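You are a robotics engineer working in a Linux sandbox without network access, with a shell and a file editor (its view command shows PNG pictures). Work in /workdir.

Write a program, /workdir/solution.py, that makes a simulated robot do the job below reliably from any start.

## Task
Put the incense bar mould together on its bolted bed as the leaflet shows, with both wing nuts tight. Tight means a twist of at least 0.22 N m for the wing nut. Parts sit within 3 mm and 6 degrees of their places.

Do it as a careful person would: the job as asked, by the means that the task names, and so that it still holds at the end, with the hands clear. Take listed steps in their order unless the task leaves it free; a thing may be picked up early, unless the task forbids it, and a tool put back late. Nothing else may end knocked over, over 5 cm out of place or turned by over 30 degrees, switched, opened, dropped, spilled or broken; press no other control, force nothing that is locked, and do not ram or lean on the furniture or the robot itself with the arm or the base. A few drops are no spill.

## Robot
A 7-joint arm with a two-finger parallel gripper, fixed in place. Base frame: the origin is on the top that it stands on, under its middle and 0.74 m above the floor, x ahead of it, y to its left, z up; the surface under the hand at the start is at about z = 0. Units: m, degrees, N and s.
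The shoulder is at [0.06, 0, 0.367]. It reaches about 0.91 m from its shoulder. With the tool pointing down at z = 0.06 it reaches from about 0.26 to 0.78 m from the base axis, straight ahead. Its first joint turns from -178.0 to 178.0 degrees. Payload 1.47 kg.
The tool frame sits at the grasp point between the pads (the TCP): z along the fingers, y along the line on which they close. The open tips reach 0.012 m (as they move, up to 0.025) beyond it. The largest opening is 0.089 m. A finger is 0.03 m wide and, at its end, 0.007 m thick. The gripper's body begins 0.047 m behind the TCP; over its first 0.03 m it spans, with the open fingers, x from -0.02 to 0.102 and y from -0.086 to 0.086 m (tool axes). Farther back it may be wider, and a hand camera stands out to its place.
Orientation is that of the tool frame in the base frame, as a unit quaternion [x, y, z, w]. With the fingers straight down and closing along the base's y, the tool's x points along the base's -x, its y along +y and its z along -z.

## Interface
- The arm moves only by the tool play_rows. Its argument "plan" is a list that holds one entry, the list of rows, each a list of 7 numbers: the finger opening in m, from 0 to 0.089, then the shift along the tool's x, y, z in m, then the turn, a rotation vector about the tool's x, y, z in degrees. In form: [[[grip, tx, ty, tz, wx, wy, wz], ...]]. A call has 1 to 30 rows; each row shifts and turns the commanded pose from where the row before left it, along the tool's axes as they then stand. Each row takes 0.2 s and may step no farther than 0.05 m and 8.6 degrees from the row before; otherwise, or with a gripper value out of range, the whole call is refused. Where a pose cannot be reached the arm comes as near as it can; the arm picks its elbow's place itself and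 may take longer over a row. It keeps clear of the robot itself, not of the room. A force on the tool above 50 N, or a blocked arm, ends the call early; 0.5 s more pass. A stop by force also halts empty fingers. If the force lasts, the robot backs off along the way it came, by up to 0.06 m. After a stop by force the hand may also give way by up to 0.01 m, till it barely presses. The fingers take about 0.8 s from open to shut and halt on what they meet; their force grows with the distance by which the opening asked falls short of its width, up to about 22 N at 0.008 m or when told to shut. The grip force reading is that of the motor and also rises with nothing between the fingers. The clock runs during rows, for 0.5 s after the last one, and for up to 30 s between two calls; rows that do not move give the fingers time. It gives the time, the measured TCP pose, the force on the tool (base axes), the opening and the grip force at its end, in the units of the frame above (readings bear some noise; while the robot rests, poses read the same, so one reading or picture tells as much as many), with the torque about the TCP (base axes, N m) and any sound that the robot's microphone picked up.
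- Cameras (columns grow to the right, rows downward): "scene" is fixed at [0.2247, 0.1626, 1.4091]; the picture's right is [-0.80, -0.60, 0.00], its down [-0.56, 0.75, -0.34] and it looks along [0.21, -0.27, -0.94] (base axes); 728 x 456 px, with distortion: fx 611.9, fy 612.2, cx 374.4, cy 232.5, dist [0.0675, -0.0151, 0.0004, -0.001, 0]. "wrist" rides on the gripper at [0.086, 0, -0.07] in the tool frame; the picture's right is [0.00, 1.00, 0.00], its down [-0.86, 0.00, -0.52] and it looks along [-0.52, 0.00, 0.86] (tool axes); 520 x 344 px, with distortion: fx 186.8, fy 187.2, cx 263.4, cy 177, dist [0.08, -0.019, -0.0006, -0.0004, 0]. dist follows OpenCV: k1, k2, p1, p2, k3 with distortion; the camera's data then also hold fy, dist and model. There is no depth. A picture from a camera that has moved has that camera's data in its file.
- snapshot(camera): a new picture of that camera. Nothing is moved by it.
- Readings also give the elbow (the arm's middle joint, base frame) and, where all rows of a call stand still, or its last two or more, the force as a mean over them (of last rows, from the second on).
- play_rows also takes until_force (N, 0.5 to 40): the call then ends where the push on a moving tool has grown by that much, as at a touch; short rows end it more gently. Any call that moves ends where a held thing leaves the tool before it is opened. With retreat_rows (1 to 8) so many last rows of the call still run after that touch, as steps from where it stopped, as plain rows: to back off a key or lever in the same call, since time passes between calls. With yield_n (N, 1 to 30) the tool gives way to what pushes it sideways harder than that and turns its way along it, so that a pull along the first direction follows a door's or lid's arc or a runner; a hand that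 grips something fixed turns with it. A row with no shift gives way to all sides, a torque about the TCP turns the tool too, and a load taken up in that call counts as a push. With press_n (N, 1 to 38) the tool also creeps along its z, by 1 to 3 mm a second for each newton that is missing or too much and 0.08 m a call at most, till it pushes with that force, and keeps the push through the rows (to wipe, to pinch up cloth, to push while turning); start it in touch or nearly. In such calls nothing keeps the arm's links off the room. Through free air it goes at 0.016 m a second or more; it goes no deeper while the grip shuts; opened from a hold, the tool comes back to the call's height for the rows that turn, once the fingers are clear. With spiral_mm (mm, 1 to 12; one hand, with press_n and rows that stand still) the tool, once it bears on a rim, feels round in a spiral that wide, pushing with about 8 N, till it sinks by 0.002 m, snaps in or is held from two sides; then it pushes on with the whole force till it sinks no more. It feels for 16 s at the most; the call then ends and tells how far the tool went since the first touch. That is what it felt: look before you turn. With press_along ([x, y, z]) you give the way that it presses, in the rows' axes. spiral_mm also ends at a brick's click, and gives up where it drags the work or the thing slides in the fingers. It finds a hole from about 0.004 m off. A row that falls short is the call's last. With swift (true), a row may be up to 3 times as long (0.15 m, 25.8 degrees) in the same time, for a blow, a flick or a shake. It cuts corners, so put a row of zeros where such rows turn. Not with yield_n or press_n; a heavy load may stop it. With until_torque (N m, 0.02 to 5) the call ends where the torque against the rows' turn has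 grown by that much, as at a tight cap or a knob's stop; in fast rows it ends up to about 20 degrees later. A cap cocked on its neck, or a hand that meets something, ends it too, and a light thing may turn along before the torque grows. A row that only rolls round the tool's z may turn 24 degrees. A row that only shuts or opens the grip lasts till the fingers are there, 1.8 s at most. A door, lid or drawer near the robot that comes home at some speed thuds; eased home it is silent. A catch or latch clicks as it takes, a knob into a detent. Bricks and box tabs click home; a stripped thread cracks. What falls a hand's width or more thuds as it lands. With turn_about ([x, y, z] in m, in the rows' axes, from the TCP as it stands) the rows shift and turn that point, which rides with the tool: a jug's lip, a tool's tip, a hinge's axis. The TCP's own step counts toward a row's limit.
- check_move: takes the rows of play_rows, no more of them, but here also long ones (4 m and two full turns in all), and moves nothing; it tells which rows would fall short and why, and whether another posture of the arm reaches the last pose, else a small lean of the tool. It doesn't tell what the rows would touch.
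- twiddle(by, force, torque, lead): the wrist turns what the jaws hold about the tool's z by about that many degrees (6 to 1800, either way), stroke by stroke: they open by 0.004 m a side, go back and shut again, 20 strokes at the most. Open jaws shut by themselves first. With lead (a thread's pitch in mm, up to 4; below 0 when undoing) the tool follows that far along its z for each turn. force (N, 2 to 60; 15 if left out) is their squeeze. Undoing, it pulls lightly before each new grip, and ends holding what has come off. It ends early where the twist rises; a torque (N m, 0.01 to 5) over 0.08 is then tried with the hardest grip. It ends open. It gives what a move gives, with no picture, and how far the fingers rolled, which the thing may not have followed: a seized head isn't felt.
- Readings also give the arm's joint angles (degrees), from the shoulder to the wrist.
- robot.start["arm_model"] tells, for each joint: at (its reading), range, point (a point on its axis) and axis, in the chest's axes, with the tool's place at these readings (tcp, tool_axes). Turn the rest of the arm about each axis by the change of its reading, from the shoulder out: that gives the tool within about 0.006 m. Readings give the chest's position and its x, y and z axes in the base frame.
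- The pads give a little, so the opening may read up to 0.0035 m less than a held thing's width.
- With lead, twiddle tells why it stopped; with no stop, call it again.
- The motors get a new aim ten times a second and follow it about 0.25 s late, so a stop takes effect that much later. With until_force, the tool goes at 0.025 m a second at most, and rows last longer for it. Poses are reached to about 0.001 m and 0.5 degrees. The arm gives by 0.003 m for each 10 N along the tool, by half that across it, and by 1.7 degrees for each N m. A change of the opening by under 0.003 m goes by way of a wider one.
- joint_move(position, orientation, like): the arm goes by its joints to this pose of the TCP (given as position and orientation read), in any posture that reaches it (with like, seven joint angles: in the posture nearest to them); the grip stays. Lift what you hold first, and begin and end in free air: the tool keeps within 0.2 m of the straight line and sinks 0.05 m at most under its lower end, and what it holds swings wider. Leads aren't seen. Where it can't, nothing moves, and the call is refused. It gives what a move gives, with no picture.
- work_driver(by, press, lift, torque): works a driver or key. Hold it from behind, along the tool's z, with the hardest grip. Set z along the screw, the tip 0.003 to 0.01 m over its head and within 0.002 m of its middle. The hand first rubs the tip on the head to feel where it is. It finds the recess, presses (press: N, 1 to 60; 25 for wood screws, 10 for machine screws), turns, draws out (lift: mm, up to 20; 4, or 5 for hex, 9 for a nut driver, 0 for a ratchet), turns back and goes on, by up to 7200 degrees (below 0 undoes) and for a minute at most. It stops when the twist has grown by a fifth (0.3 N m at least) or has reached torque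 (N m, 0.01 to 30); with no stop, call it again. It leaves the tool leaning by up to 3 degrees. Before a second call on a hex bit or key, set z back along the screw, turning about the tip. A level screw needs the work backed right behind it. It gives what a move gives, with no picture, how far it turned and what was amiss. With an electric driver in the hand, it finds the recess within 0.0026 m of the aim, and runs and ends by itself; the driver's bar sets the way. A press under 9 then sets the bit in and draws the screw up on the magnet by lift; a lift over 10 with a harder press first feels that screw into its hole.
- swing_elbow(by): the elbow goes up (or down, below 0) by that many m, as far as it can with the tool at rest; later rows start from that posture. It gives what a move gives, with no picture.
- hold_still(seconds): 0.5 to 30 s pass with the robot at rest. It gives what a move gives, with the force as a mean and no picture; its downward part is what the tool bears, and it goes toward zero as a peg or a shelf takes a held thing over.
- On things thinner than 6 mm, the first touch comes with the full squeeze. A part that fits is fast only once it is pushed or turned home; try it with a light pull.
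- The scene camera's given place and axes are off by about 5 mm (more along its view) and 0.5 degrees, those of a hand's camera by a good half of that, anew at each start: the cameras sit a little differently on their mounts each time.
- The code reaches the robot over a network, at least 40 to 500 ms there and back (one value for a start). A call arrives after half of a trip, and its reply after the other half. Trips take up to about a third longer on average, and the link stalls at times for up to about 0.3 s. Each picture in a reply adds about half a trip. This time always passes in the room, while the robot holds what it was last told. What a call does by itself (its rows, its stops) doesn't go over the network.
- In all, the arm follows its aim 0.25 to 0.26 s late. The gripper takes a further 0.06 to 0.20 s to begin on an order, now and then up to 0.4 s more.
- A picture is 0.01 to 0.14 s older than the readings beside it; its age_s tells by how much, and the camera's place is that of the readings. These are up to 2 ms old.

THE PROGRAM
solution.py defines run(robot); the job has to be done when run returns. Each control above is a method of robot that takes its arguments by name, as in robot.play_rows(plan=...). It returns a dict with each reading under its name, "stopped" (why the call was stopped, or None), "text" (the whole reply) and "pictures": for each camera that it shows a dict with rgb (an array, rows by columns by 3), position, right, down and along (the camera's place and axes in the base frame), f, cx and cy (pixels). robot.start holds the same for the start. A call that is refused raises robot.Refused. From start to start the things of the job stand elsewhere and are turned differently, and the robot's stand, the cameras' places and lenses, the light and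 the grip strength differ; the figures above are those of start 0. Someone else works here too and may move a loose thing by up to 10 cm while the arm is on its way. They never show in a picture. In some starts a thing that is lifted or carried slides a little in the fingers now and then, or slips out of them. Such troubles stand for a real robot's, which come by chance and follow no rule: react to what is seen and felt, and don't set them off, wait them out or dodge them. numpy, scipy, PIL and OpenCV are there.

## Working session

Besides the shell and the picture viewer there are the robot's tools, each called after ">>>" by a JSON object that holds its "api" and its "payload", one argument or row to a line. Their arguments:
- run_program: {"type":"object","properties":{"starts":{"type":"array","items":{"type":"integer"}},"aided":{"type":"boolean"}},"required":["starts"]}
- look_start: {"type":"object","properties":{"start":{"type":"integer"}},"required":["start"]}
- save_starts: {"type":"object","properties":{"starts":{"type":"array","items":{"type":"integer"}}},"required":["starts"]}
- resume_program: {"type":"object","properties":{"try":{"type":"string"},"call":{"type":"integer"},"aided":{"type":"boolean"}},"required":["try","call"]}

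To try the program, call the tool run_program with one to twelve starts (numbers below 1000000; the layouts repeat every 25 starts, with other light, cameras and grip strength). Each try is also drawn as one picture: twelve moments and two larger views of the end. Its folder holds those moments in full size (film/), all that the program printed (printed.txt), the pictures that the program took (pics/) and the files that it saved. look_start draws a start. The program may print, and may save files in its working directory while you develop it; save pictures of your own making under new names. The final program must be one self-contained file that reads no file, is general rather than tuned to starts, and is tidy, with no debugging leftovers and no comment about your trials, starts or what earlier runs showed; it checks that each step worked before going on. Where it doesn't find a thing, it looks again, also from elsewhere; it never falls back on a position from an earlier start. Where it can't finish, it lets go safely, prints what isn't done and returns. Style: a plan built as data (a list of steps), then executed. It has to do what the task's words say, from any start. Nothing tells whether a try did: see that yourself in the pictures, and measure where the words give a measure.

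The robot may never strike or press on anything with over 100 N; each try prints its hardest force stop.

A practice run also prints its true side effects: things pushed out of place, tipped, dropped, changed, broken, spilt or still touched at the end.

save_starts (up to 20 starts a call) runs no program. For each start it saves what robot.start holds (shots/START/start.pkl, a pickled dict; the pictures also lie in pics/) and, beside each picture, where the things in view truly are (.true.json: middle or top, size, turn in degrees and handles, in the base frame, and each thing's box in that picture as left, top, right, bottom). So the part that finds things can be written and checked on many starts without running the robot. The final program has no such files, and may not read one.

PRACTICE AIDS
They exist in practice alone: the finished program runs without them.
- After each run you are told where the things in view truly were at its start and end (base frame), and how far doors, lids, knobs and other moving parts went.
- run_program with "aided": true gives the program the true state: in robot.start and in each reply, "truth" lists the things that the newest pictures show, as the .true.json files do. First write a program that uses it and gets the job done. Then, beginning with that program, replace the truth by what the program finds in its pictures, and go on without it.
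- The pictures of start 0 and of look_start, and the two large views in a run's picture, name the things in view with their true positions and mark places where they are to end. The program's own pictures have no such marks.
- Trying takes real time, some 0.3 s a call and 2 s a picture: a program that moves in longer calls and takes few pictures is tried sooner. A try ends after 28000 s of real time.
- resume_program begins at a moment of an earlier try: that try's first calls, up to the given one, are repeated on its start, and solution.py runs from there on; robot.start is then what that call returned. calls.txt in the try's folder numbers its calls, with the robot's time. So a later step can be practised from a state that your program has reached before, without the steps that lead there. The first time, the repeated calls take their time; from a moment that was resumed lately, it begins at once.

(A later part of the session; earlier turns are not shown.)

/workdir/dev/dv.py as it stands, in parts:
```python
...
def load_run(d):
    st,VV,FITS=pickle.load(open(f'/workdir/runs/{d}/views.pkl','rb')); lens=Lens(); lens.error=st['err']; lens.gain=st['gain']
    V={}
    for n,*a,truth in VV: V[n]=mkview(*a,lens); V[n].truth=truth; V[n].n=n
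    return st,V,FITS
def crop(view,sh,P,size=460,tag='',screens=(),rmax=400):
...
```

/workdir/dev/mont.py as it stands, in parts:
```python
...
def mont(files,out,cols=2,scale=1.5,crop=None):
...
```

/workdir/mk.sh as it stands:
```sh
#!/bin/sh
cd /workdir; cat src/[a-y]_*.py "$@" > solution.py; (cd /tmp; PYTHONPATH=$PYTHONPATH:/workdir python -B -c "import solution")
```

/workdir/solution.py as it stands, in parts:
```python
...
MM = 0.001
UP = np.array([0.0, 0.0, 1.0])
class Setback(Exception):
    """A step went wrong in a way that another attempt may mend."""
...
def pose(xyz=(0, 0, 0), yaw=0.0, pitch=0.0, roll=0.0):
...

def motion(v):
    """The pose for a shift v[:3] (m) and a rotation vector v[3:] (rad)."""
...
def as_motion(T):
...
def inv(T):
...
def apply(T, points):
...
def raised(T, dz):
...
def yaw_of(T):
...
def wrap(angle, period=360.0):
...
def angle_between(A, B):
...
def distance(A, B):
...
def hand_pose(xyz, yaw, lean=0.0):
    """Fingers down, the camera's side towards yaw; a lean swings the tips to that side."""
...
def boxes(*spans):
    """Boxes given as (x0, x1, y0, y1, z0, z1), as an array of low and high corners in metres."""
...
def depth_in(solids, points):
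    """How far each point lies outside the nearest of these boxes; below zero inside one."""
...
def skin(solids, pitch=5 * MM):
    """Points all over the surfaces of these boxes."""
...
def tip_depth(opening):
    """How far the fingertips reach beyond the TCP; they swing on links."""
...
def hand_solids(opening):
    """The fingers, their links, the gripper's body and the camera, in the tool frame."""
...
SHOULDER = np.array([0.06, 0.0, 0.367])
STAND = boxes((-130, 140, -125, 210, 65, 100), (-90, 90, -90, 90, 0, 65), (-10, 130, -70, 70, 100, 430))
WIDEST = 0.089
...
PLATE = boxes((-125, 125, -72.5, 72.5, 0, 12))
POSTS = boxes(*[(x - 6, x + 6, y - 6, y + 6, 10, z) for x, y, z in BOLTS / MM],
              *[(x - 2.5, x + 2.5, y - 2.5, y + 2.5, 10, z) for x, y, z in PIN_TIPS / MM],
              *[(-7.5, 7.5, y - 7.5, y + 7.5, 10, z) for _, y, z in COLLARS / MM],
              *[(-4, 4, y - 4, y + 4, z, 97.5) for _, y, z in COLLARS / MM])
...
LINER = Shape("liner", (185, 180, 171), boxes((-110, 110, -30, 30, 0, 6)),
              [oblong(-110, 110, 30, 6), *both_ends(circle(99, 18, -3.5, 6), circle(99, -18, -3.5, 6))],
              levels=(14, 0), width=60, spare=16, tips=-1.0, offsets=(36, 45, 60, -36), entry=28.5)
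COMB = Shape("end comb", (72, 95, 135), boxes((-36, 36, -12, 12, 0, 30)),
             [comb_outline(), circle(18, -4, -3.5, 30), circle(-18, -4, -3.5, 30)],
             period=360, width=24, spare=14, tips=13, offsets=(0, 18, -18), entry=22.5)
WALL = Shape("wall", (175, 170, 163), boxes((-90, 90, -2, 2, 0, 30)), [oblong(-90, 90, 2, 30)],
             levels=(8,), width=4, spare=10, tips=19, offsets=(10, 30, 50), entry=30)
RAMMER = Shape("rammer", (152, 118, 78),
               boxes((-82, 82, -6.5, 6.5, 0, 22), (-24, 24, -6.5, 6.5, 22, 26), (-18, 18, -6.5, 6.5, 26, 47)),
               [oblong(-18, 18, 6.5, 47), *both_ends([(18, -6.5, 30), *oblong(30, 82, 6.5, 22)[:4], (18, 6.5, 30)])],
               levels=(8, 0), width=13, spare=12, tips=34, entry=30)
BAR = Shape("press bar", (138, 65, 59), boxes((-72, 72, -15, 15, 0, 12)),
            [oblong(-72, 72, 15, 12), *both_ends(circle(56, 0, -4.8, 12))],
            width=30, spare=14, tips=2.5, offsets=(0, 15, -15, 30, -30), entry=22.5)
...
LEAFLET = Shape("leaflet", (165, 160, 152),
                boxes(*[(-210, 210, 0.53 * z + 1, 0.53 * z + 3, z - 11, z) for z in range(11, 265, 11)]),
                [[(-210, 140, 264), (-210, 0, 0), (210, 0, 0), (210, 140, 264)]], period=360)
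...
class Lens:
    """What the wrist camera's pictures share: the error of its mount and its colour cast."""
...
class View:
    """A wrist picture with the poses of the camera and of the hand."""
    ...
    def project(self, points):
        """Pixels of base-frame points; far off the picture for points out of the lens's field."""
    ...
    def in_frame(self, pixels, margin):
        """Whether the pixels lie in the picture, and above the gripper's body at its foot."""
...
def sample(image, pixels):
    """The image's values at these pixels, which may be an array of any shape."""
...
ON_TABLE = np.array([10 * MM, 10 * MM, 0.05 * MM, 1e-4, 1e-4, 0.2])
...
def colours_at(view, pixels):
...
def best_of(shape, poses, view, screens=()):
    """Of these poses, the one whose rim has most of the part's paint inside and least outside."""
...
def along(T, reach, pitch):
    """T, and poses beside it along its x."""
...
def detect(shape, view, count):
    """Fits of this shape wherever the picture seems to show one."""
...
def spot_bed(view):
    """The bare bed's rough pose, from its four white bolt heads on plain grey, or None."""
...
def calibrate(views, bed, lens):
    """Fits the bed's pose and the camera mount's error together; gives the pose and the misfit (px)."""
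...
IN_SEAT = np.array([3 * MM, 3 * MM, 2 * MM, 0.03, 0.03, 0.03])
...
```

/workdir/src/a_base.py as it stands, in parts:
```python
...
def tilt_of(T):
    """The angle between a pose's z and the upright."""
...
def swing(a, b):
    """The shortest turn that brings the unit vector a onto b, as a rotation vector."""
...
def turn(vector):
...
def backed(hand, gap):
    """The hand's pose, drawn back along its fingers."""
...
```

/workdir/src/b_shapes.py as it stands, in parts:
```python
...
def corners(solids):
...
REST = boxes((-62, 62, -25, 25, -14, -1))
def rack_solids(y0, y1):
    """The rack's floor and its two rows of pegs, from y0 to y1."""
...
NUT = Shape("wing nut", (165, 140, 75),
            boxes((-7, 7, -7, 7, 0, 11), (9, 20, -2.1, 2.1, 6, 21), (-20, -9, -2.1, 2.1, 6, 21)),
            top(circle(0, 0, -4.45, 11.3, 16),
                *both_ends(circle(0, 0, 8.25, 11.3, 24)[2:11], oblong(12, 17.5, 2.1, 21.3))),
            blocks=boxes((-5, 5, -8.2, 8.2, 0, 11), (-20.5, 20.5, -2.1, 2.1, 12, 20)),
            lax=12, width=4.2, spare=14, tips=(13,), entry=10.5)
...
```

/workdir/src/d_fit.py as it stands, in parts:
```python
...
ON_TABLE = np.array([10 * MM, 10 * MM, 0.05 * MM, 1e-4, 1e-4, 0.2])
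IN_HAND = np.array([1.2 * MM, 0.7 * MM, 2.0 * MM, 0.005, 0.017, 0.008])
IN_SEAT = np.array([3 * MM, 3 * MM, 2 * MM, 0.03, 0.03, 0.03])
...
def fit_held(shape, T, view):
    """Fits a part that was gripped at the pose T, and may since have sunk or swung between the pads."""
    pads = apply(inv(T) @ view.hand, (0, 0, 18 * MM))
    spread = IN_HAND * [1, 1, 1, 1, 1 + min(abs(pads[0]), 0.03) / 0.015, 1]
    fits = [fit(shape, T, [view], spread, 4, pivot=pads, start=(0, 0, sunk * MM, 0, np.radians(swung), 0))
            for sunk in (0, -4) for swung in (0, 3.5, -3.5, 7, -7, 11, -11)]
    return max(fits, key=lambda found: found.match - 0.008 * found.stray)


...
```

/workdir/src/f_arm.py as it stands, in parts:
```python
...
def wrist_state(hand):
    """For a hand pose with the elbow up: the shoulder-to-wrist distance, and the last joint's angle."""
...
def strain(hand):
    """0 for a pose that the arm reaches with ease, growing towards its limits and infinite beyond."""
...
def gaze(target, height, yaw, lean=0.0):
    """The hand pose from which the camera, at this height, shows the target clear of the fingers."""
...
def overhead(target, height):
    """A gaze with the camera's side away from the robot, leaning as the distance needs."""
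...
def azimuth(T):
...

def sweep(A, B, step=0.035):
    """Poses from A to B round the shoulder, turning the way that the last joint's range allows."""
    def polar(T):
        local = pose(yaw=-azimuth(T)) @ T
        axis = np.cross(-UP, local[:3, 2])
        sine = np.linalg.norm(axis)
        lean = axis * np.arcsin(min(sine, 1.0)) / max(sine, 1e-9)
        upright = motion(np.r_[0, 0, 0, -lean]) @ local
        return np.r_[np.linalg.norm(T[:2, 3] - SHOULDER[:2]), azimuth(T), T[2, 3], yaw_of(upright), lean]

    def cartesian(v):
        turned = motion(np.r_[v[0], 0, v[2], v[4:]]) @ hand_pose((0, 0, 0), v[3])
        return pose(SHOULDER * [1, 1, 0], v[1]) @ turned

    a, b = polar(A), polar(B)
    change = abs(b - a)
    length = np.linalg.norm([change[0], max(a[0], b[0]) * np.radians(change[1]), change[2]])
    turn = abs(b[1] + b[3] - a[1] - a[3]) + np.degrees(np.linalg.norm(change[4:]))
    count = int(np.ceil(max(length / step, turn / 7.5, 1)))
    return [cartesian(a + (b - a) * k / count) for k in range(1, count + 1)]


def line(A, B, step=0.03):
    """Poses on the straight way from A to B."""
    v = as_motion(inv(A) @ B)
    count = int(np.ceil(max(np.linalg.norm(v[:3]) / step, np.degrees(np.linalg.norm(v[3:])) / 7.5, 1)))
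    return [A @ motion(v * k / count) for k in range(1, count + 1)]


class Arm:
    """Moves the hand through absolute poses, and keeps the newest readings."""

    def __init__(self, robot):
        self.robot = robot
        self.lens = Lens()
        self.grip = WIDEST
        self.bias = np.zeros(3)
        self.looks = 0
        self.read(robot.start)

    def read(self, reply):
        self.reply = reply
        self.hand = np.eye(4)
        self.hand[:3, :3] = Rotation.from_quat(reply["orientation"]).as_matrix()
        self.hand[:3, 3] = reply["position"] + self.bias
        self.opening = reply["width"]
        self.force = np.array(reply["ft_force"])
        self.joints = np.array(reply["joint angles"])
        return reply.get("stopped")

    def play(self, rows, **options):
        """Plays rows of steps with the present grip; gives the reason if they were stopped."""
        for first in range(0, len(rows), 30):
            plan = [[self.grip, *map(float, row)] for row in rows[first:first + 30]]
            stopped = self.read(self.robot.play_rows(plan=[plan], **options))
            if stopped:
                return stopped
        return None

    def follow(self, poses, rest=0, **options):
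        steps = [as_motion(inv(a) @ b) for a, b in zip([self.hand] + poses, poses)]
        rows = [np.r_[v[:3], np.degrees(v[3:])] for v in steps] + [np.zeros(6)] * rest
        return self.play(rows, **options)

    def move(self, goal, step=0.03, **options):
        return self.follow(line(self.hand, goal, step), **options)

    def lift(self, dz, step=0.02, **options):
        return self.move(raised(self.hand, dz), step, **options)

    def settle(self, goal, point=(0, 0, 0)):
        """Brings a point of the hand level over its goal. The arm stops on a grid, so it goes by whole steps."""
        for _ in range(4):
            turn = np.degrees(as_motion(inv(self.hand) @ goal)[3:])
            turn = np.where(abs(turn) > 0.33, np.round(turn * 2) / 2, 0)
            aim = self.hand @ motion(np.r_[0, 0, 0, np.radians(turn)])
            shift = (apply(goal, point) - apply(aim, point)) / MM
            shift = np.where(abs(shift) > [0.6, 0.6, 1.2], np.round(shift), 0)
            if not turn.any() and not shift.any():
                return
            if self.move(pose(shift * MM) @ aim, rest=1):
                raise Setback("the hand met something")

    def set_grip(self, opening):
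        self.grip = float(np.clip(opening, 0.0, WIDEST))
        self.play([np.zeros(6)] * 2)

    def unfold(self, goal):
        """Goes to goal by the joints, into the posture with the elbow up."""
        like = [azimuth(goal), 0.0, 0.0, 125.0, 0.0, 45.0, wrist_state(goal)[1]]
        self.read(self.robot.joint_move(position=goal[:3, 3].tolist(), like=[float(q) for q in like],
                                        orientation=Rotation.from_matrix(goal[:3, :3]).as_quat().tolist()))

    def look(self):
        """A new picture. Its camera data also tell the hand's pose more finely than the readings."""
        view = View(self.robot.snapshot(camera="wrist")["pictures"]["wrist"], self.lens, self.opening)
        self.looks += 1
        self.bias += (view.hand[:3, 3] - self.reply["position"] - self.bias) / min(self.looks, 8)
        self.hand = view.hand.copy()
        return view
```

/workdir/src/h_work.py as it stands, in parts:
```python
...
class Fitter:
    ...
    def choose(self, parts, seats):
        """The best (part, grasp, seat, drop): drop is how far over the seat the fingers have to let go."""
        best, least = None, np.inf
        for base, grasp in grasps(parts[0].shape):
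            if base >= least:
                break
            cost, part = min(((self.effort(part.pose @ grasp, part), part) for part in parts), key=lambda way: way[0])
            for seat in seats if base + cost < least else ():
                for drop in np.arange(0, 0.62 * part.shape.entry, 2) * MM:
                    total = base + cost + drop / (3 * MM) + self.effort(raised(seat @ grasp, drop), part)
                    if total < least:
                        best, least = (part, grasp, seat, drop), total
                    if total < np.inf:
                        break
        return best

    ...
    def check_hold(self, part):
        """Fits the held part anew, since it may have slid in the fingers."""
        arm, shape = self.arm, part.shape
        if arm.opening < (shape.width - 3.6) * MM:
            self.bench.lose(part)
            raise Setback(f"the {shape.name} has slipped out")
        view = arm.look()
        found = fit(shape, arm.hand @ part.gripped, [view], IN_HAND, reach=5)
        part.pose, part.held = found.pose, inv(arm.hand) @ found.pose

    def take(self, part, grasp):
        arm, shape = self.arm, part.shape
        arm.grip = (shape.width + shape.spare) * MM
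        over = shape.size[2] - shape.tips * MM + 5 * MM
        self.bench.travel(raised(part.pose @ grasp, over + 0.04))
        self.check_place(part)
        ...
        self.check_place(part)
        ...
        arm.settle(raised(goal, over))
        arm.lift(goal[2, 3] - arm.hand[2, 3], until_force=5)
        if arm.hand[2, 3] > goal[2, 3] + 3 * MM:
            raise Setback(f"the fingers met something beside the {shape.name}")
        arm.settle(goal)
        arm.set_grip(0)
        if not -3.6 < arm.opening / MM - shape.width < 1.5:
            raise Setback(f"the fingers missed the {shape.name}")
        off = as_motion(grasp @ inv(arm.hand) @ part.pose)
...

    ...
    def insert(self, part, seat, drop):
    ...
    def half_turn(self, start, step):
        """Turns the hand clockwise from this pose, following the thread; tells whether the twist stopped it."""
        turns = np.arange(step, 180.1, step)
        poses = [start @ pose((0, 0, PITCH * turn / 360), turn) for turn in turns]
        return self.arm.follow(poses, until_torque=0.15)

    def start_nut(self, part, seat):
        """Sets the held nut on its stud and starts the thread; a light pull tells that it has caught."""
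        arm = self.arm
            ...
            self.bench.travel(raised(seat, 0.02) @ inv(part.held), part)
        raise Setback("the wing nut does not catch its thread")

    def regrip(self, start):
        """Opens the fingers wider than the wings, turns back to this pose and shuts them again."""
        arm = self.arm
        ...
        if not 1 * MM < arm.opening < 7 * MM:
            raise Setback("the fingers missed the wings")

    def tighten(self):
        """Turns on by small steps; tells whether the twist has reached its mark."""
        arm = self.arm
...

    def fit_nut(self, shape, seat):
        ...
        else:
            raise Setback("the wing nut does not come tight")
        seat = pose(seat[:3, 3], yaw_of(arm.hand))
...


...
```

```bash
cd /workdir; for n in liner comb rammer bar nut; do echo $n; python dev/t20.py $n "(1,)" | head -n -1; done
```

```text
liner
 0  35 o 46 t 0 | 0.7 -0.1 p -0.0 | 0.6 -0.7 p  0.1 m0.97     1  31 o 45 t 1 | 0.4 -6.2 p  5.0 | 0.3  0.4 p -0.9 m1.00
 2  33 o 45 t 0 | 0.9  0.0 p -0.1 | 0.9 -0.5 p  0.2 m0.95     3  31 o 46 t 0 | 0.3 -0.2 p -0.2 | 0.9  0.4 p  0.1 m0.97
 4  33 o 45 t 0 | 0.5  0.1 p -0.5 | 0.2 -0.5 p -0.0 m0.99     6  33 o 45 t 0 | 0.7 -0.2 p -0.1 | 0.7 -0.1 p -0.1 m0.97
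 7  35 o 45 t 1 |-0.7 -4.2 p  3.7 |-0.4  0.7 p -0.7 m0.98     8  31 o 46 t 0 |-0.8 -0.3 p -0.1 |-0.6  0.2 p  0.1 m0.96
 9  32 o 45 t 0 | 0.4 -4.7 p  3.9 |-0.2 -1.8 p  0.2 m0.98    10  29 o 45 t 0 |-0.6  0.4 p -0.5 |-0.1  0.5 p -0.1 m0.95
comb
 0  61 o -0 t 1 |-0.6 -0.1 p  0.4 |-0.3  0.1 p -0.1 m0.85     0  83 o -0 t 0 | 0.7 -0.2 p  0.2 | 0.5 -0.2 p -0.1 m0.71
 1  63 o -0 t 0 |-0.0  0.3 p  0.1 | 0.0  0.4 p -0.2 m0.79     1  83 o 16 t 0 | 0.3  0.2 p  0.0 | 0.4  0.6 p -0.3 m0.81
 2  55 o -0 t 0 |-0.2  0.3 p  0.2 |-0.0  0.3 p -0.1 m0.75     2  77 o  0 t 0 | 0.2 -0.3 p  0.2 | 0.3  0.2 p  0.2 m0.71
 3  60 o -1 t 0 |-1.6 -0.0 p  0.1 |-0.8  1.1 p -0.0 m0.64     3  85 o -1 t 0 |-0.7  0.3 p  0.5 | 0.5  1.7 p  0.2 m0.65
 4  55 o -0 t 0 |-1.7  0.0 p -0.2 |-1.3  0.3 p -0.1 m0.76     6  56 o -0 t 1 | 0.5 -3.4 p  0.5 | 0.4 -0.1 p  0.2 m0.70
 6  86 o -0 t 0 | 0.2  0.4 p  0.1 | 0.5  0.9 p -0.1 m0.69     7  57 o -0 t 0 |-1.0  0.1 p  0.3 |-0.6  0.6 p -0.1 m0.78
 8  56 o -0 t 0 |-1.9  0.1 p  0.6 |-1.2  1.1 p  0.1 m0.80     8  79 o  0 t 1 |-0.2 -0.2 p  0.5 | 0.6  0.8 p  0.4 m0.66
 9  74 o  1 t 0 | 1.3  0.1 p  0.4 | 0.8 -0.5 p -0.1 m0.73     9  95 o -1 t 0 | 0.7  0.3 p  0.0 | 0.9  0.2 p -0.4 m0.74
10  49 o  0 t 0 | 0.5  0.3 p  0.4 | 0.8  1.2 p -0.1 m0.77    10  79 o  1 t 0 | 0.8  0.5 p  0.1 | 0.9  1.3 p -0.2 m0.57
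rammer
 0 215 o -0 t 1 | 1.1  0.5 p -0.5 | 0.5  0.7 p -0.0 m0.83     0 240 o  2 t 1 | 0.9  0.3 p -0.4 | 0.3  0.3 p  0.3 m0.81
 0 265 o  2 t 1 | 0.4 -0.0 p -0.5 | 0.1 -0.1 p  0.1 m0.80     1 261 o -0 t 0 | 0.6  0.5 p -0.0 | 0.7  0.8 p  0.3 m0.80
 1 286 o  0 t 1 | 0.8 -0.2 p -0.3 | 0.7  0.4 p  0.2 m0.86     2 205 o -0 t 1 | 0.1  0.6 p -0.2 | 0.2  0.4 p  0.0 m0.82
 2 226 o  1 t 0 | 0.1 -0.2 p  0.0 | 0.1 -0.1 p  0.5 m0.76     2 250 o  2 t 0 | 1.3  0.4 p -0.3 | 0.8  0.5 p -0.0 m0.81
 7 217 o -0 t 1 | 0.6 -0.2 p -0.5 | 0.7  1.0 p  0.1 m0.86
bar
 0 289 o 14 t42 | 7.2 -12.9 p  0.9 | 7.2 -12.9 p  0.7 m0.12     1 366 o 30 t 0 |-0.1  0.2 p  0.1 | 0.4  0.7 p  0.2 m0.90
 2 273 o  1 t 0 | 0.3 -0.4 p -0.2 | 0.0 -0.5 p -0.3 m0.92
nut
 1 390 o -0 t 1 | 1.0  0.8 p  0.6 |-0.5  4.6 p  0.9 m0.74     2 302 o  0 t 0 | 1.1  0.2 p  0.2 | 0.8  0.9 p  0.3 m0.67
```

```bash
cd /workdir; sed -i 's/found.match - 0.008 \* found.stray/found.match - 0.02 * found.stray/; s/IN_HAND = np.array(\[1.2 \* MM/IN_HAND = np.array([1.8 * MM/' src/d_fit.py; for n in nut comb; do echo $n; python dev/t20.py $n "(0,1)" | head -n 5; done; python - <<'E'
import sys; sys.path.insert(0,'/workdir/dev')
from dv import *
ims=[]
for d in ('014_start1','014_start2','013_start2','013_start5'):
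    st,V,F=load_run(d)
    for f in [f for f in F if f[0]=='check_hold' and 'nut' in f[1]][:2]:
        ims.append(crop(V[f[2][0]],NUT,f[3],300,d[-8:]))
mont(ims,'/tmp/m.png',4,1)
E
```

```text
nut
 1 388 o -0 t 1 | 0.4  0.6 p -0.3 |-2.0  3.6 p -0.3 m0.80     1 390 o -0 t 1 | 1.0  0.8 p  0.6 |-1.4  3.7 p  0.7 m0.75
 2 300 o  0 t 0 | 0.9  0.7 p  0.2 | 0.4  1.1 p  0.3 m0.66     2 302 o  0 t 0 | 1.1  0.2 p  0.2 | 0.6  0.7 p  0.3 m0.69
0.4371340274810791
comb
 0  59 o -0 t 0 |-0.5  0.3 p  0.1 |-0.2  0.5 p -0.3 m0.79     0  61 o -0 t 1 |-0.6 -0.1 p  0.4 |-0.2  0.2 p  0.0 m0.84
 0  81 o -0 t 0 | 1.0  0.1 p  0.1 | 0.7  0.0 p -0.2 m0.73     0  83 o -0 t 0 | 0.7 -0.2 p  0.2 | 0.4 -0.2 p -0.1 m0.71
 1  61 o -0 t 1 |-0.3 -0.3 p  0.0 |-0.3 -0.2 p -0.4 m0.83     1  63 o -0 t 0 |-0.0  0.3 p  0.1 | 0.0  0.4 p -0.3 m0.79
 1  81 o 16 t 0 |-0.3 -0.4 p -0.0 |-0.1 -0.0 p -0.4 m0.83     1  83 o 16 t 0 | 0.3  0.2 p  0.0 | 0.4  0.6 p -0.3 m0.81
 2  53 o -0 t 0 | 0.1  0.5 p -0.3 | 0.3  0.5 p -0.5 m0.76     2  55 o -0 t 0 |-0.2  0.3 p  0.2 | 0.1  0.4 p -0.1 m0.76
```

View /tmp/m.png

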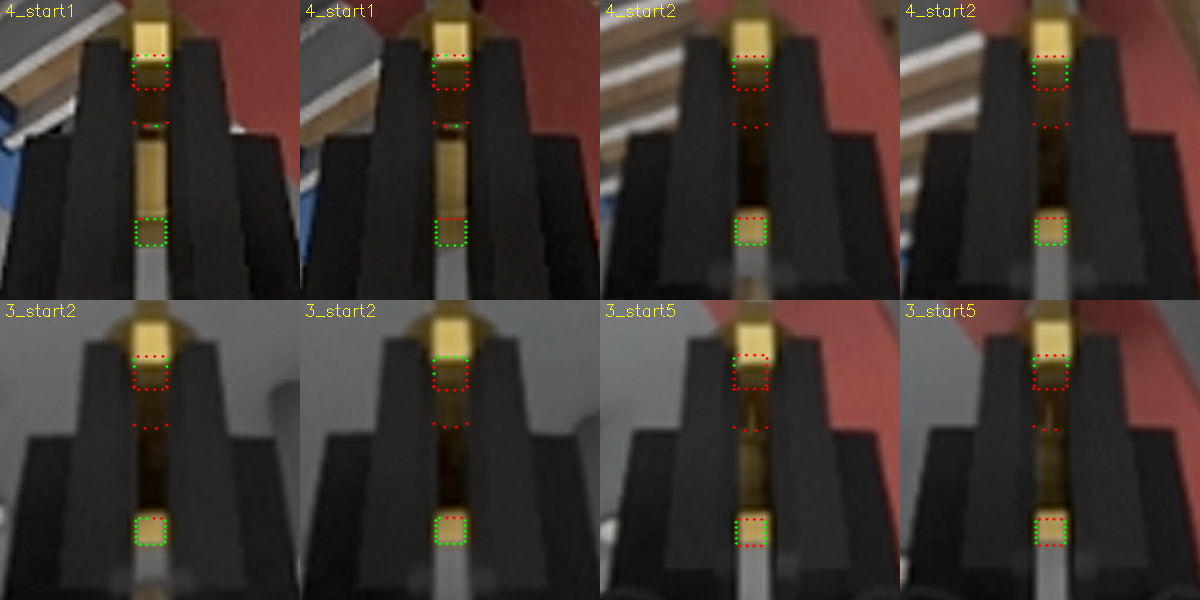

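```bash
cd /workdir; python - <<'E'
f=open('src/f_arm.py').read()
f=f.replace('''def sweep(A, B, step=0.035):
    """Poses from A to B round the shoulder, turning the way that the last joint's range allows."""
    def polar(T):
        local = pose(yaw=-azimuth(T)) @ T
        axis = np.cross(-UP, local[:3, 2])
        sine = np.linalg.norm(axis)
        lean = axis * np.arcsin(min(sine, 1.0)) / max(sine, 1e-9)
        upright = motion(np.r_[0, 0, 0, -lean]) @ local
        return np.r_[np.linalg.norm(T[:2, 3] - SHOULDER[:2]), azimuth(T), T[2, 3], yaw_of(upright), lean]
''','''def polar(hand):
    """A hand pose as seen from the shoulder: radius, azimuth, height, yaw, and its lean as a rotation vector."""
    local = pose(yaw=-azimuth(hand)) @ hand
    lean = swing(-UP, local[:3, 2])
    radius = np.linalg.norm(hand[:2, 3] - SHOULDER[:2])
    return np.r_[radius, azimuth(hand), hand[2, 3], yaw_of(turn(-lean) @ local), lean]


def sweep(A, B, fineness=1):
    """Poses from A to B round the shoulder, turning the way that the last joint's range allows."""''')
f=f.replace('''    turn = abs(b[1] + b[3] - a[1] - a[3]) + np.degrees(np.linalg.norm(change[4:]))
    count = int(np.ceil(max(length / step, turn / 7.5, 1)))
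''','''    leaning = np.linalg.norm(change[4:]) + np.radians(change[1]) * max(np.linalg.norm(a[4:]), np.linalg.norm(b[4:]))
    angle = abs(b[1] + b[3] - a[1] - a[3]) + np.degrees(leaning)
    count = fineness * int(np.ceil(max(length / 0.035, angle / 7.5, 1)))
''')
f=f.replace('''def line(A, B, step=0.03):''','''def line(A, B, step=0.03, angle=8.0):''').replace("np.degrees(np.linalg.norm(v[3:])) / 7.5, 1)))\n    return [A","np.degrees(np.linalg.norm(v[3:])) / angle, 1)))\n    return [A")
i=f.index('class Arm:')
f=f[:i]+'''class Arm:
    """Moves the hand through absolute poses, and keeps the newest readings."""

    def __init__(self, robot):
        self.robot = robot
        self.lens = Lens()
        self.grip = WIDEST
        self.holding = 0.0      # the width of what the fingers carry
        self.bias = np.zeros(3)
        self.looks = 0
        self.read(robot.start)

    def read(self, reply):
        self.reply = reply
        self.hand = np.eye(4)
        self.hand[:3, :3] = Rotation.from_quat(reply["orientation"]).as_matrix()
        self.hand[:3, 3] = reply["position"] + self.bias
        self.opening = reply["width"]
        self.force, self.torque = np.array(reply["ft_force"]), np.array(reply["ft_torque"])
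        return reply.get("stopped")

    def call(self, control, **arguments):
        try:
            return getattr(self.robot, control)(**arguments)
        except self.robot.Refused as refusal:
            raise Setback(f"the robot refused a move ({refusal})") from refusal

    def play(self, rows, **options):
        """Plays rows of steps with the present grip; gives the reason if they were stopped."""
        for first in range(0, len(rows), 30):
            plan = [[self.grip, *map(float, row)] for row in rows[first:first + 30]]
            stopped = self.read(self.call("play_rows", plan=[plan], **options))
            if self.holding and self.opening < max(self.holding - 4 * MM, 1.5 * MM):
                raise Setback("the part has slipped in the fingers or out of them")
            if stopped:
                return stopped
        return None

    def follow(self, poses, rest=0, **options):
        steps = [as_motion(inv(a) @ b) for a, b in zip([self.hand] + poses, poses)]
        rows = [np.r_[v[:3], np.degrees(v[3:])] for v in steps] + [np.zeros(6)] * rest
        return self.play(rows, **options)

    def move(self, goal, step=0.03, **options):
        return self.follow(line(self.hand, goal, step), **options)

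    def lift(self, dz, step=0.02, **options):
        return self.move(raised(self.hand, dz), step, **options)

    def settle(self, goal, point=(0, 0, 0)):
        """Brings a point of the hand level over its goal. The arm stops on a grid, so it goes by whole steps."""
        for _ in range(4):
            angles = np.degrees(as_motion(inv(self.hand) @ goal)[3:])
            angles = np.where(abs(angles) > 0.33, np.round(angles * 2) / 2, 0)
            aim = self.hand @ turn(np.radians(angles))
            shift = (apply(goal, point) - apply(aim, point)) / MM
            shift = np.where(abs(shift) > [0.6, 0.6, 1.2], np.round(shift), 0)
            if not angles.any() and not shift.any():
                return
            if self.move(pose(shift * MM) @ aim, step=0.01, rest=1):
                raise Setback("the hand met something")

    def set_grip(self, opening):
        self.grip, self.holding = float(np.clip(opening, 0.0, WIDEST)), 0.0
        self.play([np.zeros(6)] * 2)

    def unfold(self, goal):
        """Goes to goal by the joints, into the posture with the elbow up."""
        like = [azimuth(goal), 0.0, 0.0, 125.0, 0.0, 45.0, wrist_state(goal)[1]]
        self.read(self.call("joint_move", position=goal[:3, 3].tolist(), like=[float(q) for q in like],
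                            orientation=Rotation.from_matrix(goal[:3, :3]).as_quat().tolist()))

    def look(self):
        """A new picture. Its camera data also tell the hand's pose more finely than the readings."""
        view = View(self.call("snapshot", camera="wrist")["pictures"]["wrist"], self.lens, self.opening)
        self.looks += 1
        self.bias += (view.hand[:3, 3] - self.reply["position"] - self.bias) / min(self.looks, 8)
        self.hand = view.hand.copy()
        return view


'''
open('src/f_arm.py','w').write(f)
E
cat > src/g_bench.py <<'E'
# ---------------------------------------------------------------- the bench

STOCK = {LINER: 1, COMB: 2, WALL: 4, RAMMER: 3, BAR: 1, NUT: 2}
STATIONS = [(0, 0), (-0.25, 0), (0.28, 0), (-0.25, -0.14), (0, -0.14), (0.33, -0.14), (0.3, 0.15), (0, 0.15), (-0.2, 0.1)]
SURE = 0.8
CELL = 4 * MM
PLAN_VIEW = np.stack(np.meshgrid(np.arange(-0.6, 1.2, CELL), np.arange(-1.0, 1.0, CELL), 0.0, indexing="ij"), -1)[:, :, 0]


def cells(points):
    """The indices of these points in a plan view of the table."""
    index = np.round((points[..., :2] - PLAN_VIEW[0, 0, :2]) / CELL).astype(int)
    return tuple(np.moveaxis(np.clip(index, 0, np.array(PLAN_VIEW.shape[:2]) - 1), -1, 0))


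@dataclass(eq=False)
class Part:
    shape: Shape
    pose: np.ndarray
    views: list = field(default_factory=list)   # if it lies anyhow: the pictures that tell how
    seat: np.ndarray = None     # its seat, once it is in it
    held: np.ndarray = None     # its pose in the hand, while it is held
    gripped: np.ndarray = None  # the same, when the fingers shut


def overlap(shape, A, B):
    """Whether two parts of this shape would share some room."""
    return depth_in(shape.solids, apply(inv(A) @ B, shape.skin)).min() < 0.5 * MM


def gaps(solids, T, clouds):
    """The gaps between boxes at the pose T and the table, and then each of these clouds of points."""
    tips = corners(solids)
    low, high = tips.min(axis=0) - 0.01, tips.max(axis=0) + 0.01
    found = [apply(T, tips)[:, 2].min()]
    for points in clouds:
        points = (points - T[:3, 3]) @ T[:3, :3]
        points = points[((points > low) & (points < high)).all(axis=1)]
        if len(points):
            found.append(depth_in(solids, points).min())
    return np.array(found)


def clear_of_stand(hand, body):
    """The hand's pose, moved outwards until these points of it can rise past the stand's plate."""
    for shift in np.arange(0, 0.16, 0.01):
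        moved = pose(pose(yaw=azimuth(hand))[:3, 0] * shift) @ hand
        points = apply(moved, body)
        if not ((points > STAND[0, 0] - [0.004, 0.004, 1]) & (points < STAND[0, 1] + 0.004)).all(axis=1).any():
            break
    return moved


class Bench:
    """What is known of the bed and the things around it, and the way through them."""

    def __init__(self, arm):
        self.arm = arm
        self.bed = None
        self.parts = []
        self.lost = []          # parts that are no longer where they were
        self.racked = []        # the poses in which walls and rammers stood in their rack
        self.bare = np.zeros(PLAN_VIEW.shape[:2], bool)
        self.fixtures = {}
        self.fix("stand", pose(), STAND, 10 * MM)

    def fix(self, name, T, solids, pitch=4 * MM):
        self.fixtures[name] = (T, solids, apply(T, skin(solids, pitch)))

    def things(self, skip=None):
        """(pose, boxes, points on their surface) of all that is known to stand on the table."""
        parts = [(part.pose, part.shape.solids, apply(part.pose, part.shape.skin))
                 for part in self.parts if part is not skip]
        return [*self.fixtures.values(), *parts]

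    def clouds(self, T, skip=None, radius=0.3):
        """The surface points of each thing, as far as they are near this pose."""
        near = [points[np.linalg.norm(points - T[:3, 3], axis=1) < radius] for *_, points in self.things(skip)]
        return [points for points in near if len(points)]

    def screens(self, T, skip=None):
        """The things that may hide a part at this pose."""
        near = [other for other in self.parts if other is not skip and distance(other.pose, T) < 0.2]
        return [(self.bed, POSTS)] + [(other.pose, other.shape.solids) for other in near]

    def relief(self, skip=None):
        """A plan view of how high things stand."""
        points = np.vstack([points for *_, points in self.things(skip)])
        heights = np.zeros(PLAN_VIEW.shape[:2], np.float32)
        np.maximum.at(heights, cells(points), points[:, 2])
        return heights

    def loose(self, shape):
        return [part for part in self.parts if part.shape is shape and part.seat is None]

    def lose(self, part):
        self.parts.remove(part)
        self.lost.append(part)

    # moving about

    def travel(self, goal, load=None, down=True):
        """Takes the hand to the goal, or over it, as low as the things on the way allow."""
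        arm = self.arm
        body = skin(hand_solids(max(arm.grip, arm.opening)), 10 * MM)
        if load:
            body = np.vstack([body, apply(load.held, load.shape.skin)])
        disc = cv2.getStructuringElement(cv2.MORPH_ELLIPSE, (9, 9))
        roof = np.maximum(cv2.dilate(self.relief(load), disc), 22 * MM) + 13 * MM
        first, last = clear_of_stand(arm.hand, body), clear_of_stand(goal, body)
        way = [first] + sweep(first, last, 3)
        planned = np.array([T[2, 3] for T in way])
        need = planned + [(roof[cells(points)] - points[:, 2]).max() for points in (apply(T, body) for T in way)]
        need = ndimage.maximum_filter1d(need, 9)
        ends = [0, -1] if load else slice(None)
        need[ends] = np.maximum(need, planned)[ends]
        heights = np.minimum(np.maximum.accumulate(need), np.maximum.accumulate(need[::-1])[::-1])
        way = [raised(T, dz) for T, dz in zip(way, heights - planned)][::3]
        stops = [first] * 2 * bool(distance(arm.hand, first)) + way[:1] * 2 * bool(distance(first, way[0])) + way[1:]
        if not down or distance(way[-1], goal) < 1 * MM:
            goal = way[-1]
        else:
            stops += [way[-1]] + [last] * 2 * bool(distance(last, goal)) + [goal]
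        poses = [T for a, b in zip([arm.hand] + stops, stops) for T in line(a, b, 0.03 if a[2, 3] != b[2, 3] else 0.04)]
        stopped = arm.follow(poses, rest=1)
        if not stopped and distance(arm.hand, goal) > 6 * MM:
            stopped = arm.move(goal, rest=1)
        if stopped or down and (distance(arm.hand, goal) > 6 * MM or angle_between(arm.hand, goal) > 3):
            raise Setback(f"the hand did not get there ({stopped or 'out of reach'})")

    def view_of(self, point, height=0.40):
        self.travel(overhead(point, height), down=False)
        return self.arm.look()

    # finding things

    def find_bed(self):
        """Looks round from high up until two pictures agree on the bed; gives the pictures."""
        arm = self.arm
        arm.lift(max(0.38 - arm.hand[2, 3], 0))
        rounds = itertools.product((0.41, 0.55, 0.3), (-20, 35, -45, 60, 10, -80, 95))
        for count, (radius, bearing) in enumerate(rounds):
            goal = overhead(apply(pose(SHOULDER * [1, 1, 0], bearing), (radius, 0, 0)), 0.48)
            if count == 0:
                arm.unfold(goal)
            arm.follow(sweep(arm.hand, goal), rest=1)
            first = arm.look()
            guess = spot_bed(first)
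            if guess is not None:
                arm.follow(sweep(arm.hand, overhead(guess[:3, 3], 0.41)), rest=1)
                second = arm.look()
                self.bed = spot_bed(second)
                if self.bed is not None and distance(self.bed, guess) < 0.02:
                    return [first, second]
        raise Setback("the bed is not to be seen")

    def take_stock(self):
        """Finds the bed, the leaflet and the parts, and calibrates the camera on the bed."""
        arm, lens = self.arm, self.arm.lens
        views = self.find_bed()
        table = apply(self.bed, [(x * MM, y * MM, 0) for x in range(-200, 200, 10) for y in range(-200, 200, 10)])
        lens.gain = 100 / np.median(sample(views[1].raw, views[1].project(table)), axis=0)
        views += [self.view_of(apply(self.bed, (x, y, 0))) for x, y in STATIONS[1:3]]
        self.bed, _ = calibrate(views, self.bed, lens)
        leaflets = [found for view in views for found in detect(LEAFLET, view, 2) if found.seen > 0.3]
        if leaflets:
            leaflet = max(leaflets, key=lambda found: found.match)
            self.fix("leaflet", leaflet.pose, LEAFLET.solids + np.array([[-8], [8]]) * MM, 11 * MM)
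        close = []
        for bearing, height in ((130, 0.26), (45, 0.22), (-45, 0.3), (-130, 0.24)):
            self.travel(gaze(self.bed[:3, 3], height, azimuth(self.bed) + bearing), down=False)
            close.append(arm.look())
        self.bed, misfit = calibrate(views + close, self.bed, lens)
        if misfit > 0.6:
            raise Setback("the pictures do not agree on the bed")
        self.fix("plate", self.bed, PLATE)
        self.fix("posts", self.bed, POSTS)
        for view in views + close:
            colours, pixels = colours_at(view, view.project(PLAN_VIEW)), view.project(PLAN_VIEW)
            grey = (np.ptp(colours, axis=2) < 14) & (abs(colours.mean(axis=2) - 100) < 30)
            self.bare |= grey & view.in_frame(pixels, 35)
        for shape in STOCK:
            self.gather(shape, views[1:])

    def is_new(self, shape, T):
        """Whether a part at this pose would be on the bench, and none of those that are known."""
        known = [part for part in self.parts if part.shape is shape]
        x, y, _ = apply(inv(self.bed), T[:3, 3])
        return (len(known) < STOCK[shape] and -0.44 < x < 0.55 and abs(y) < 0.4
                and not any(overlap(shape, part.pose, T) for part in known))

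    def gather(self, shape, views):
        """Adds the upright parts of this shape that the pictures show, and what they stand on."""
        fits = [found for view in views for found in detect(shape, view, STOCK[shape] + 2)]
        for found in sorted(fits, key=lambda found: -found.match - 0.2 * found.seen):
            if found.match > SURE and found.seen > 0.6 and self.is_new(shape, found.pose):
                self.parts.append(Part(shape, found.pose))
                if found.pose[2, 3] > 4 * MM and shape is LINER:
                    self.fix("rest", found.pose, REST)
                elif found.pose[2, 3] > 4 * MM:
                    self.racked.append(found.pose)
                    x, y, _ = apply(inv(self.racked[0]), [T[:3, 3] for T in self.racked]).T
                    floor = self.racked[0] @ pose((np.median(x), 0, -8 * MM))
                    self.fix("rack", floor, rack_solids(y.min() / MM - 19, y.max() / MM + 19))

    def look_round(self, point):
        """Pictures of this place from three sides."""
        frame = pose(point * [1, 1, 0], azimuth(pose(point)))
        return [self.view_of(apply(frame, (x, y, 0)), 0.3) for x, y in ((0.03, 0.12), (-0.1, 0), (0.03, -0.12))]

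    def recover(self, shape, point):
        """Looks for a part that lies anyhow near this place; tells whether one was found."""
        views = self.look_round(point)
        fits = [found for found in locate(shape, views, point, self) if self.is_new(shape, found.pose)]
        if fits:
            found = max(fits, key=lambda found: found.match)
            self.parts.append(Part(shape, found.pose, views))
        return bool(fits)

    def search(self, shape):
        """Finds the parts that were lost; then looks from one place after another until one of this shape is known."""
        while self.lost:
            part = self.lost[-1]
            for x, y in ((0, 0), (0.12, 0), (0, 0.12), (-0.12, 0), (0, -0.12)):
                if self.recover(part.shape, part.pose[:3, 3] + (x, y, 0)):
                    break
            self.lost.remove(part)
        for anyhow, (x, y) in itertools.product((False, True), STATIONS):
            if self.loose(shape):
                return
            point = apply(self.bed, (x, y, 0))
            self.recover(shape, point) if anyhow else self.gather(shape, [self.view_of(point)])
        if not self.loose(shape):
            raise Setback(f"no {shape.name} is to be seen")


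E
cat > src/e_locate.py <<'E'
def locate(shape, views, point, bench):
    fits = [found for view in views for found in detect(shape, view, STOCK[shape] + 2) if found.match > 0.6]
    fits = [fit(shape, found.pose, views, ANYHOW, 3, bench.screens(found.pose)) for found in fits if bench.is_new(shape, found.pose)]
    return [found for found in fits if found.match > 0.7]


E
cat > src/h_grasp.py <<'E'
# ---------------------------------------------------------------- ways to hold a part

STEEPEST = 62           # degrees by which the fingers may lean when they take or put down a part


@dataclass
class Grasp:
    hand: np.ndarray    # the hand's pose in the part's frame
    width: float
    spare: float        # how much wider the fingers open on their way
    cost: float


def lean_of(hand):
    return 180 - tilt_of(hand)


def seating_grasps(shape):
    """The ways to hold a part from above, as it is held on its way into its seat; the plainest first."""
    ways = []
    for lean, (rank, offset), (depth, tips), flip in itertools.product(
            (0, 15, -15, 30, -30, 45), enumerate(shape.offsets), enumerate(shape.tips), (0, 180)):
        dip = 15 * np.sin(np.radians(lean))
        hand = hand_pose(np.array([offset + dip, 0, tips + abs(dip)]) * MM, 0, lean)
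        ways.append(Grasp(pose(yaw=flip) @ backed(hand, tip_depth(shape.width * MM)),
                          shape.width * MM, shape.spare * MM, abs(lean) / 12 + 0.3 * rank + depth))
    return sorted(ways, key=lambda way: way.cost)


def pinches(shape, low, high, axis):
    """The ways to hold a block of a part between its two faces across this axis."""
    width = high[axis] - low[axis]
    spans = [np.arange(a + 0.5 * MM, b, 1 * MM) for a, b in zip(low, high)]
    spans[axis] = (low[axis] + high[axis]) / 2
    face = np.stack(np.meshgrid(*spans), -1).reshape(-1, 3)
    for side, angle in itertools.product((1, -1), np.radians(np.arange(0, 360, 15))):
        y = side * np.eye(3)[axis]
        z = np.roll([0, np.cos(angle), np.sin(angle)], axis)
        frame = pose(np.where(y == 0, shape.middle, spans[axis]))
        frame[:3, :3] = np.column_stack([np.cross(y, z), y, z])
        yield frame, width, apply(inv(frame), face)


def any_grasps(part):
    """All ways to hold a part as it lies; those that grip most of it, nearest its middle, cost least."""
    shape = part.shape
    for (low, high), axis in itertools.product(shape.blocks, range(3)):
        if high[axis] - low[axis] > WIDEST - 0.012:
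            continue
        for frame, width, face in pinches(shape, low, high, axis):
            lean = lean_of(part.pose @ frame)
            for offset in np.array([0, 6, -6, 12, -12, 20, -20, 30, -30, 45, -45, 62, -62]) * MM if lean < STEEPEST else ():
                strip = face[abs(face[:, 0] - offset) < 15 * MM]
                for bite in np.array([22, 16, 11, 7, 4.5, 2.5]) * MM if len(strip) else ():
                    depth = strip[:, 2].min() + bite
                    touch = strip[strip[:, 2] < depth]
                    if len(touch) >= 25 and bite < np.ptp(strip[:, 2]) + 5 * MM:
                        hand = frame @ pose((offset, 0, depth - tip_depth(width)))
                        cost = (lean / 35) ** 2 + abs(touch[:, 0].mean()) / 0.02 + 100 / len(touch) + 5 * MM / bite
                        yield Grasp(hand, width, 12 * MM, cost)
                        yield Grasp(hand, width, 6 * MM, cost + 2)


def can_topple(shape, grasp):
    """Whether this is a wall held by its two long edges, near its middle."""
    return shape is WALL and abs(grasp.hand[1, 2]) > 0.99 and abs(grasp.hand[0, 3]) < 8 * MM and grasp.width > 0.02


def attitude(shape, held):
    """How best to put down a part that is held like this: the cost, and its pose over the table's origin.

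    It is stood upright, or nearly so, if the hand can lean that far; else it is laid on its side.
    """
    wrist = -held[2, :3]
    ways = [(np.inf, None)]
    for up, cost, lax in ((UP, 0, shape.lax), (-UP, 0 if shape.reversible else 20, shape.lax),
                          ((0, 1, 0), 10, 0), ((0, -1, 0), 10, 0)):
        towards = swing(up, wrist)
        lean = np.degrees(np.linalg.norm(towards))
        eased = np.clip(lean - 45, 0, lax)
        if lean - eased < STEEPEST:
            T = turn(swing(apply(turn(towards * eased / max(lean, 1e-9)), up), UP + [1e-6, 0, 0]))
            lowest = apply(T, corners(shape.solids))[:, 2].min()
            fall = max(lowest - apply(T @ inv(held), corners(hand_solids(0.03)))[:, 2].min() + 1 * MM, 0)
            shift = np.r_[-apply(T, shape.middle)[:2], fall - lowest]
            ways.append((cost + ((lean - eased) / 35) ** 2 + eased / 10 + fall / (1.5 * MM), pose(shift) @ T))
    return min(ways, key=lambda way: way[0])


E
rm src/h_work.py; cat > src/i_work.py <<'E'
# ---------------------------------------------------------------- taking parts and putting them down

class Handler:
    """Takes parts from wherever they lie, and stands them on free places."""

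    def __init__(self, arm, bench):
        self.arm, self.bench = arm, bench
        self.failed = []        # hand poses that did not work out

    def effort(self, hand, grasp, clouds):
        """How awkward it is to have the hand at this pose, and to go there and away again."""
        cost = max(strain(hand), strain(backed(hand, 0.06))) if lean_of(hand) < STEEPEST else np.inf
        wide = grasp.width + grasp.spare
        for opening, T in ((wide, hand), (grasp.width, hand), (wide, backed(hand, 0.03)), (grasp.width, raised(hand, 0.02))):
            if cost < np.inf:
                room = gaps(hand_solids(opening), T, clouds) / MM
                cost += (np.maximum(7 - room, 0) ** 2).sum() / 25 if room.min() > 0.9 else np.inf
        return cost + 6 * sum(distance(hand, T) < 0.012 and angle_between(hand, T) < 12 for T in self.failed)

    def check_place(self, part):
        """Fits a lying part anew with a new picture; forgets it if it is no longer there."""
        shape, view, screens = part.shape, self.arm.look(), self.bench.screens(part.pose, part)
        if part.views:
            part.views.append(view)
            guess = fit(shape, part.pose, part.views, ANYHOW, 4, screens).pose
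            found = fit(shape, guess, [view], ANYHOW / 10, 2, screens)
        else:
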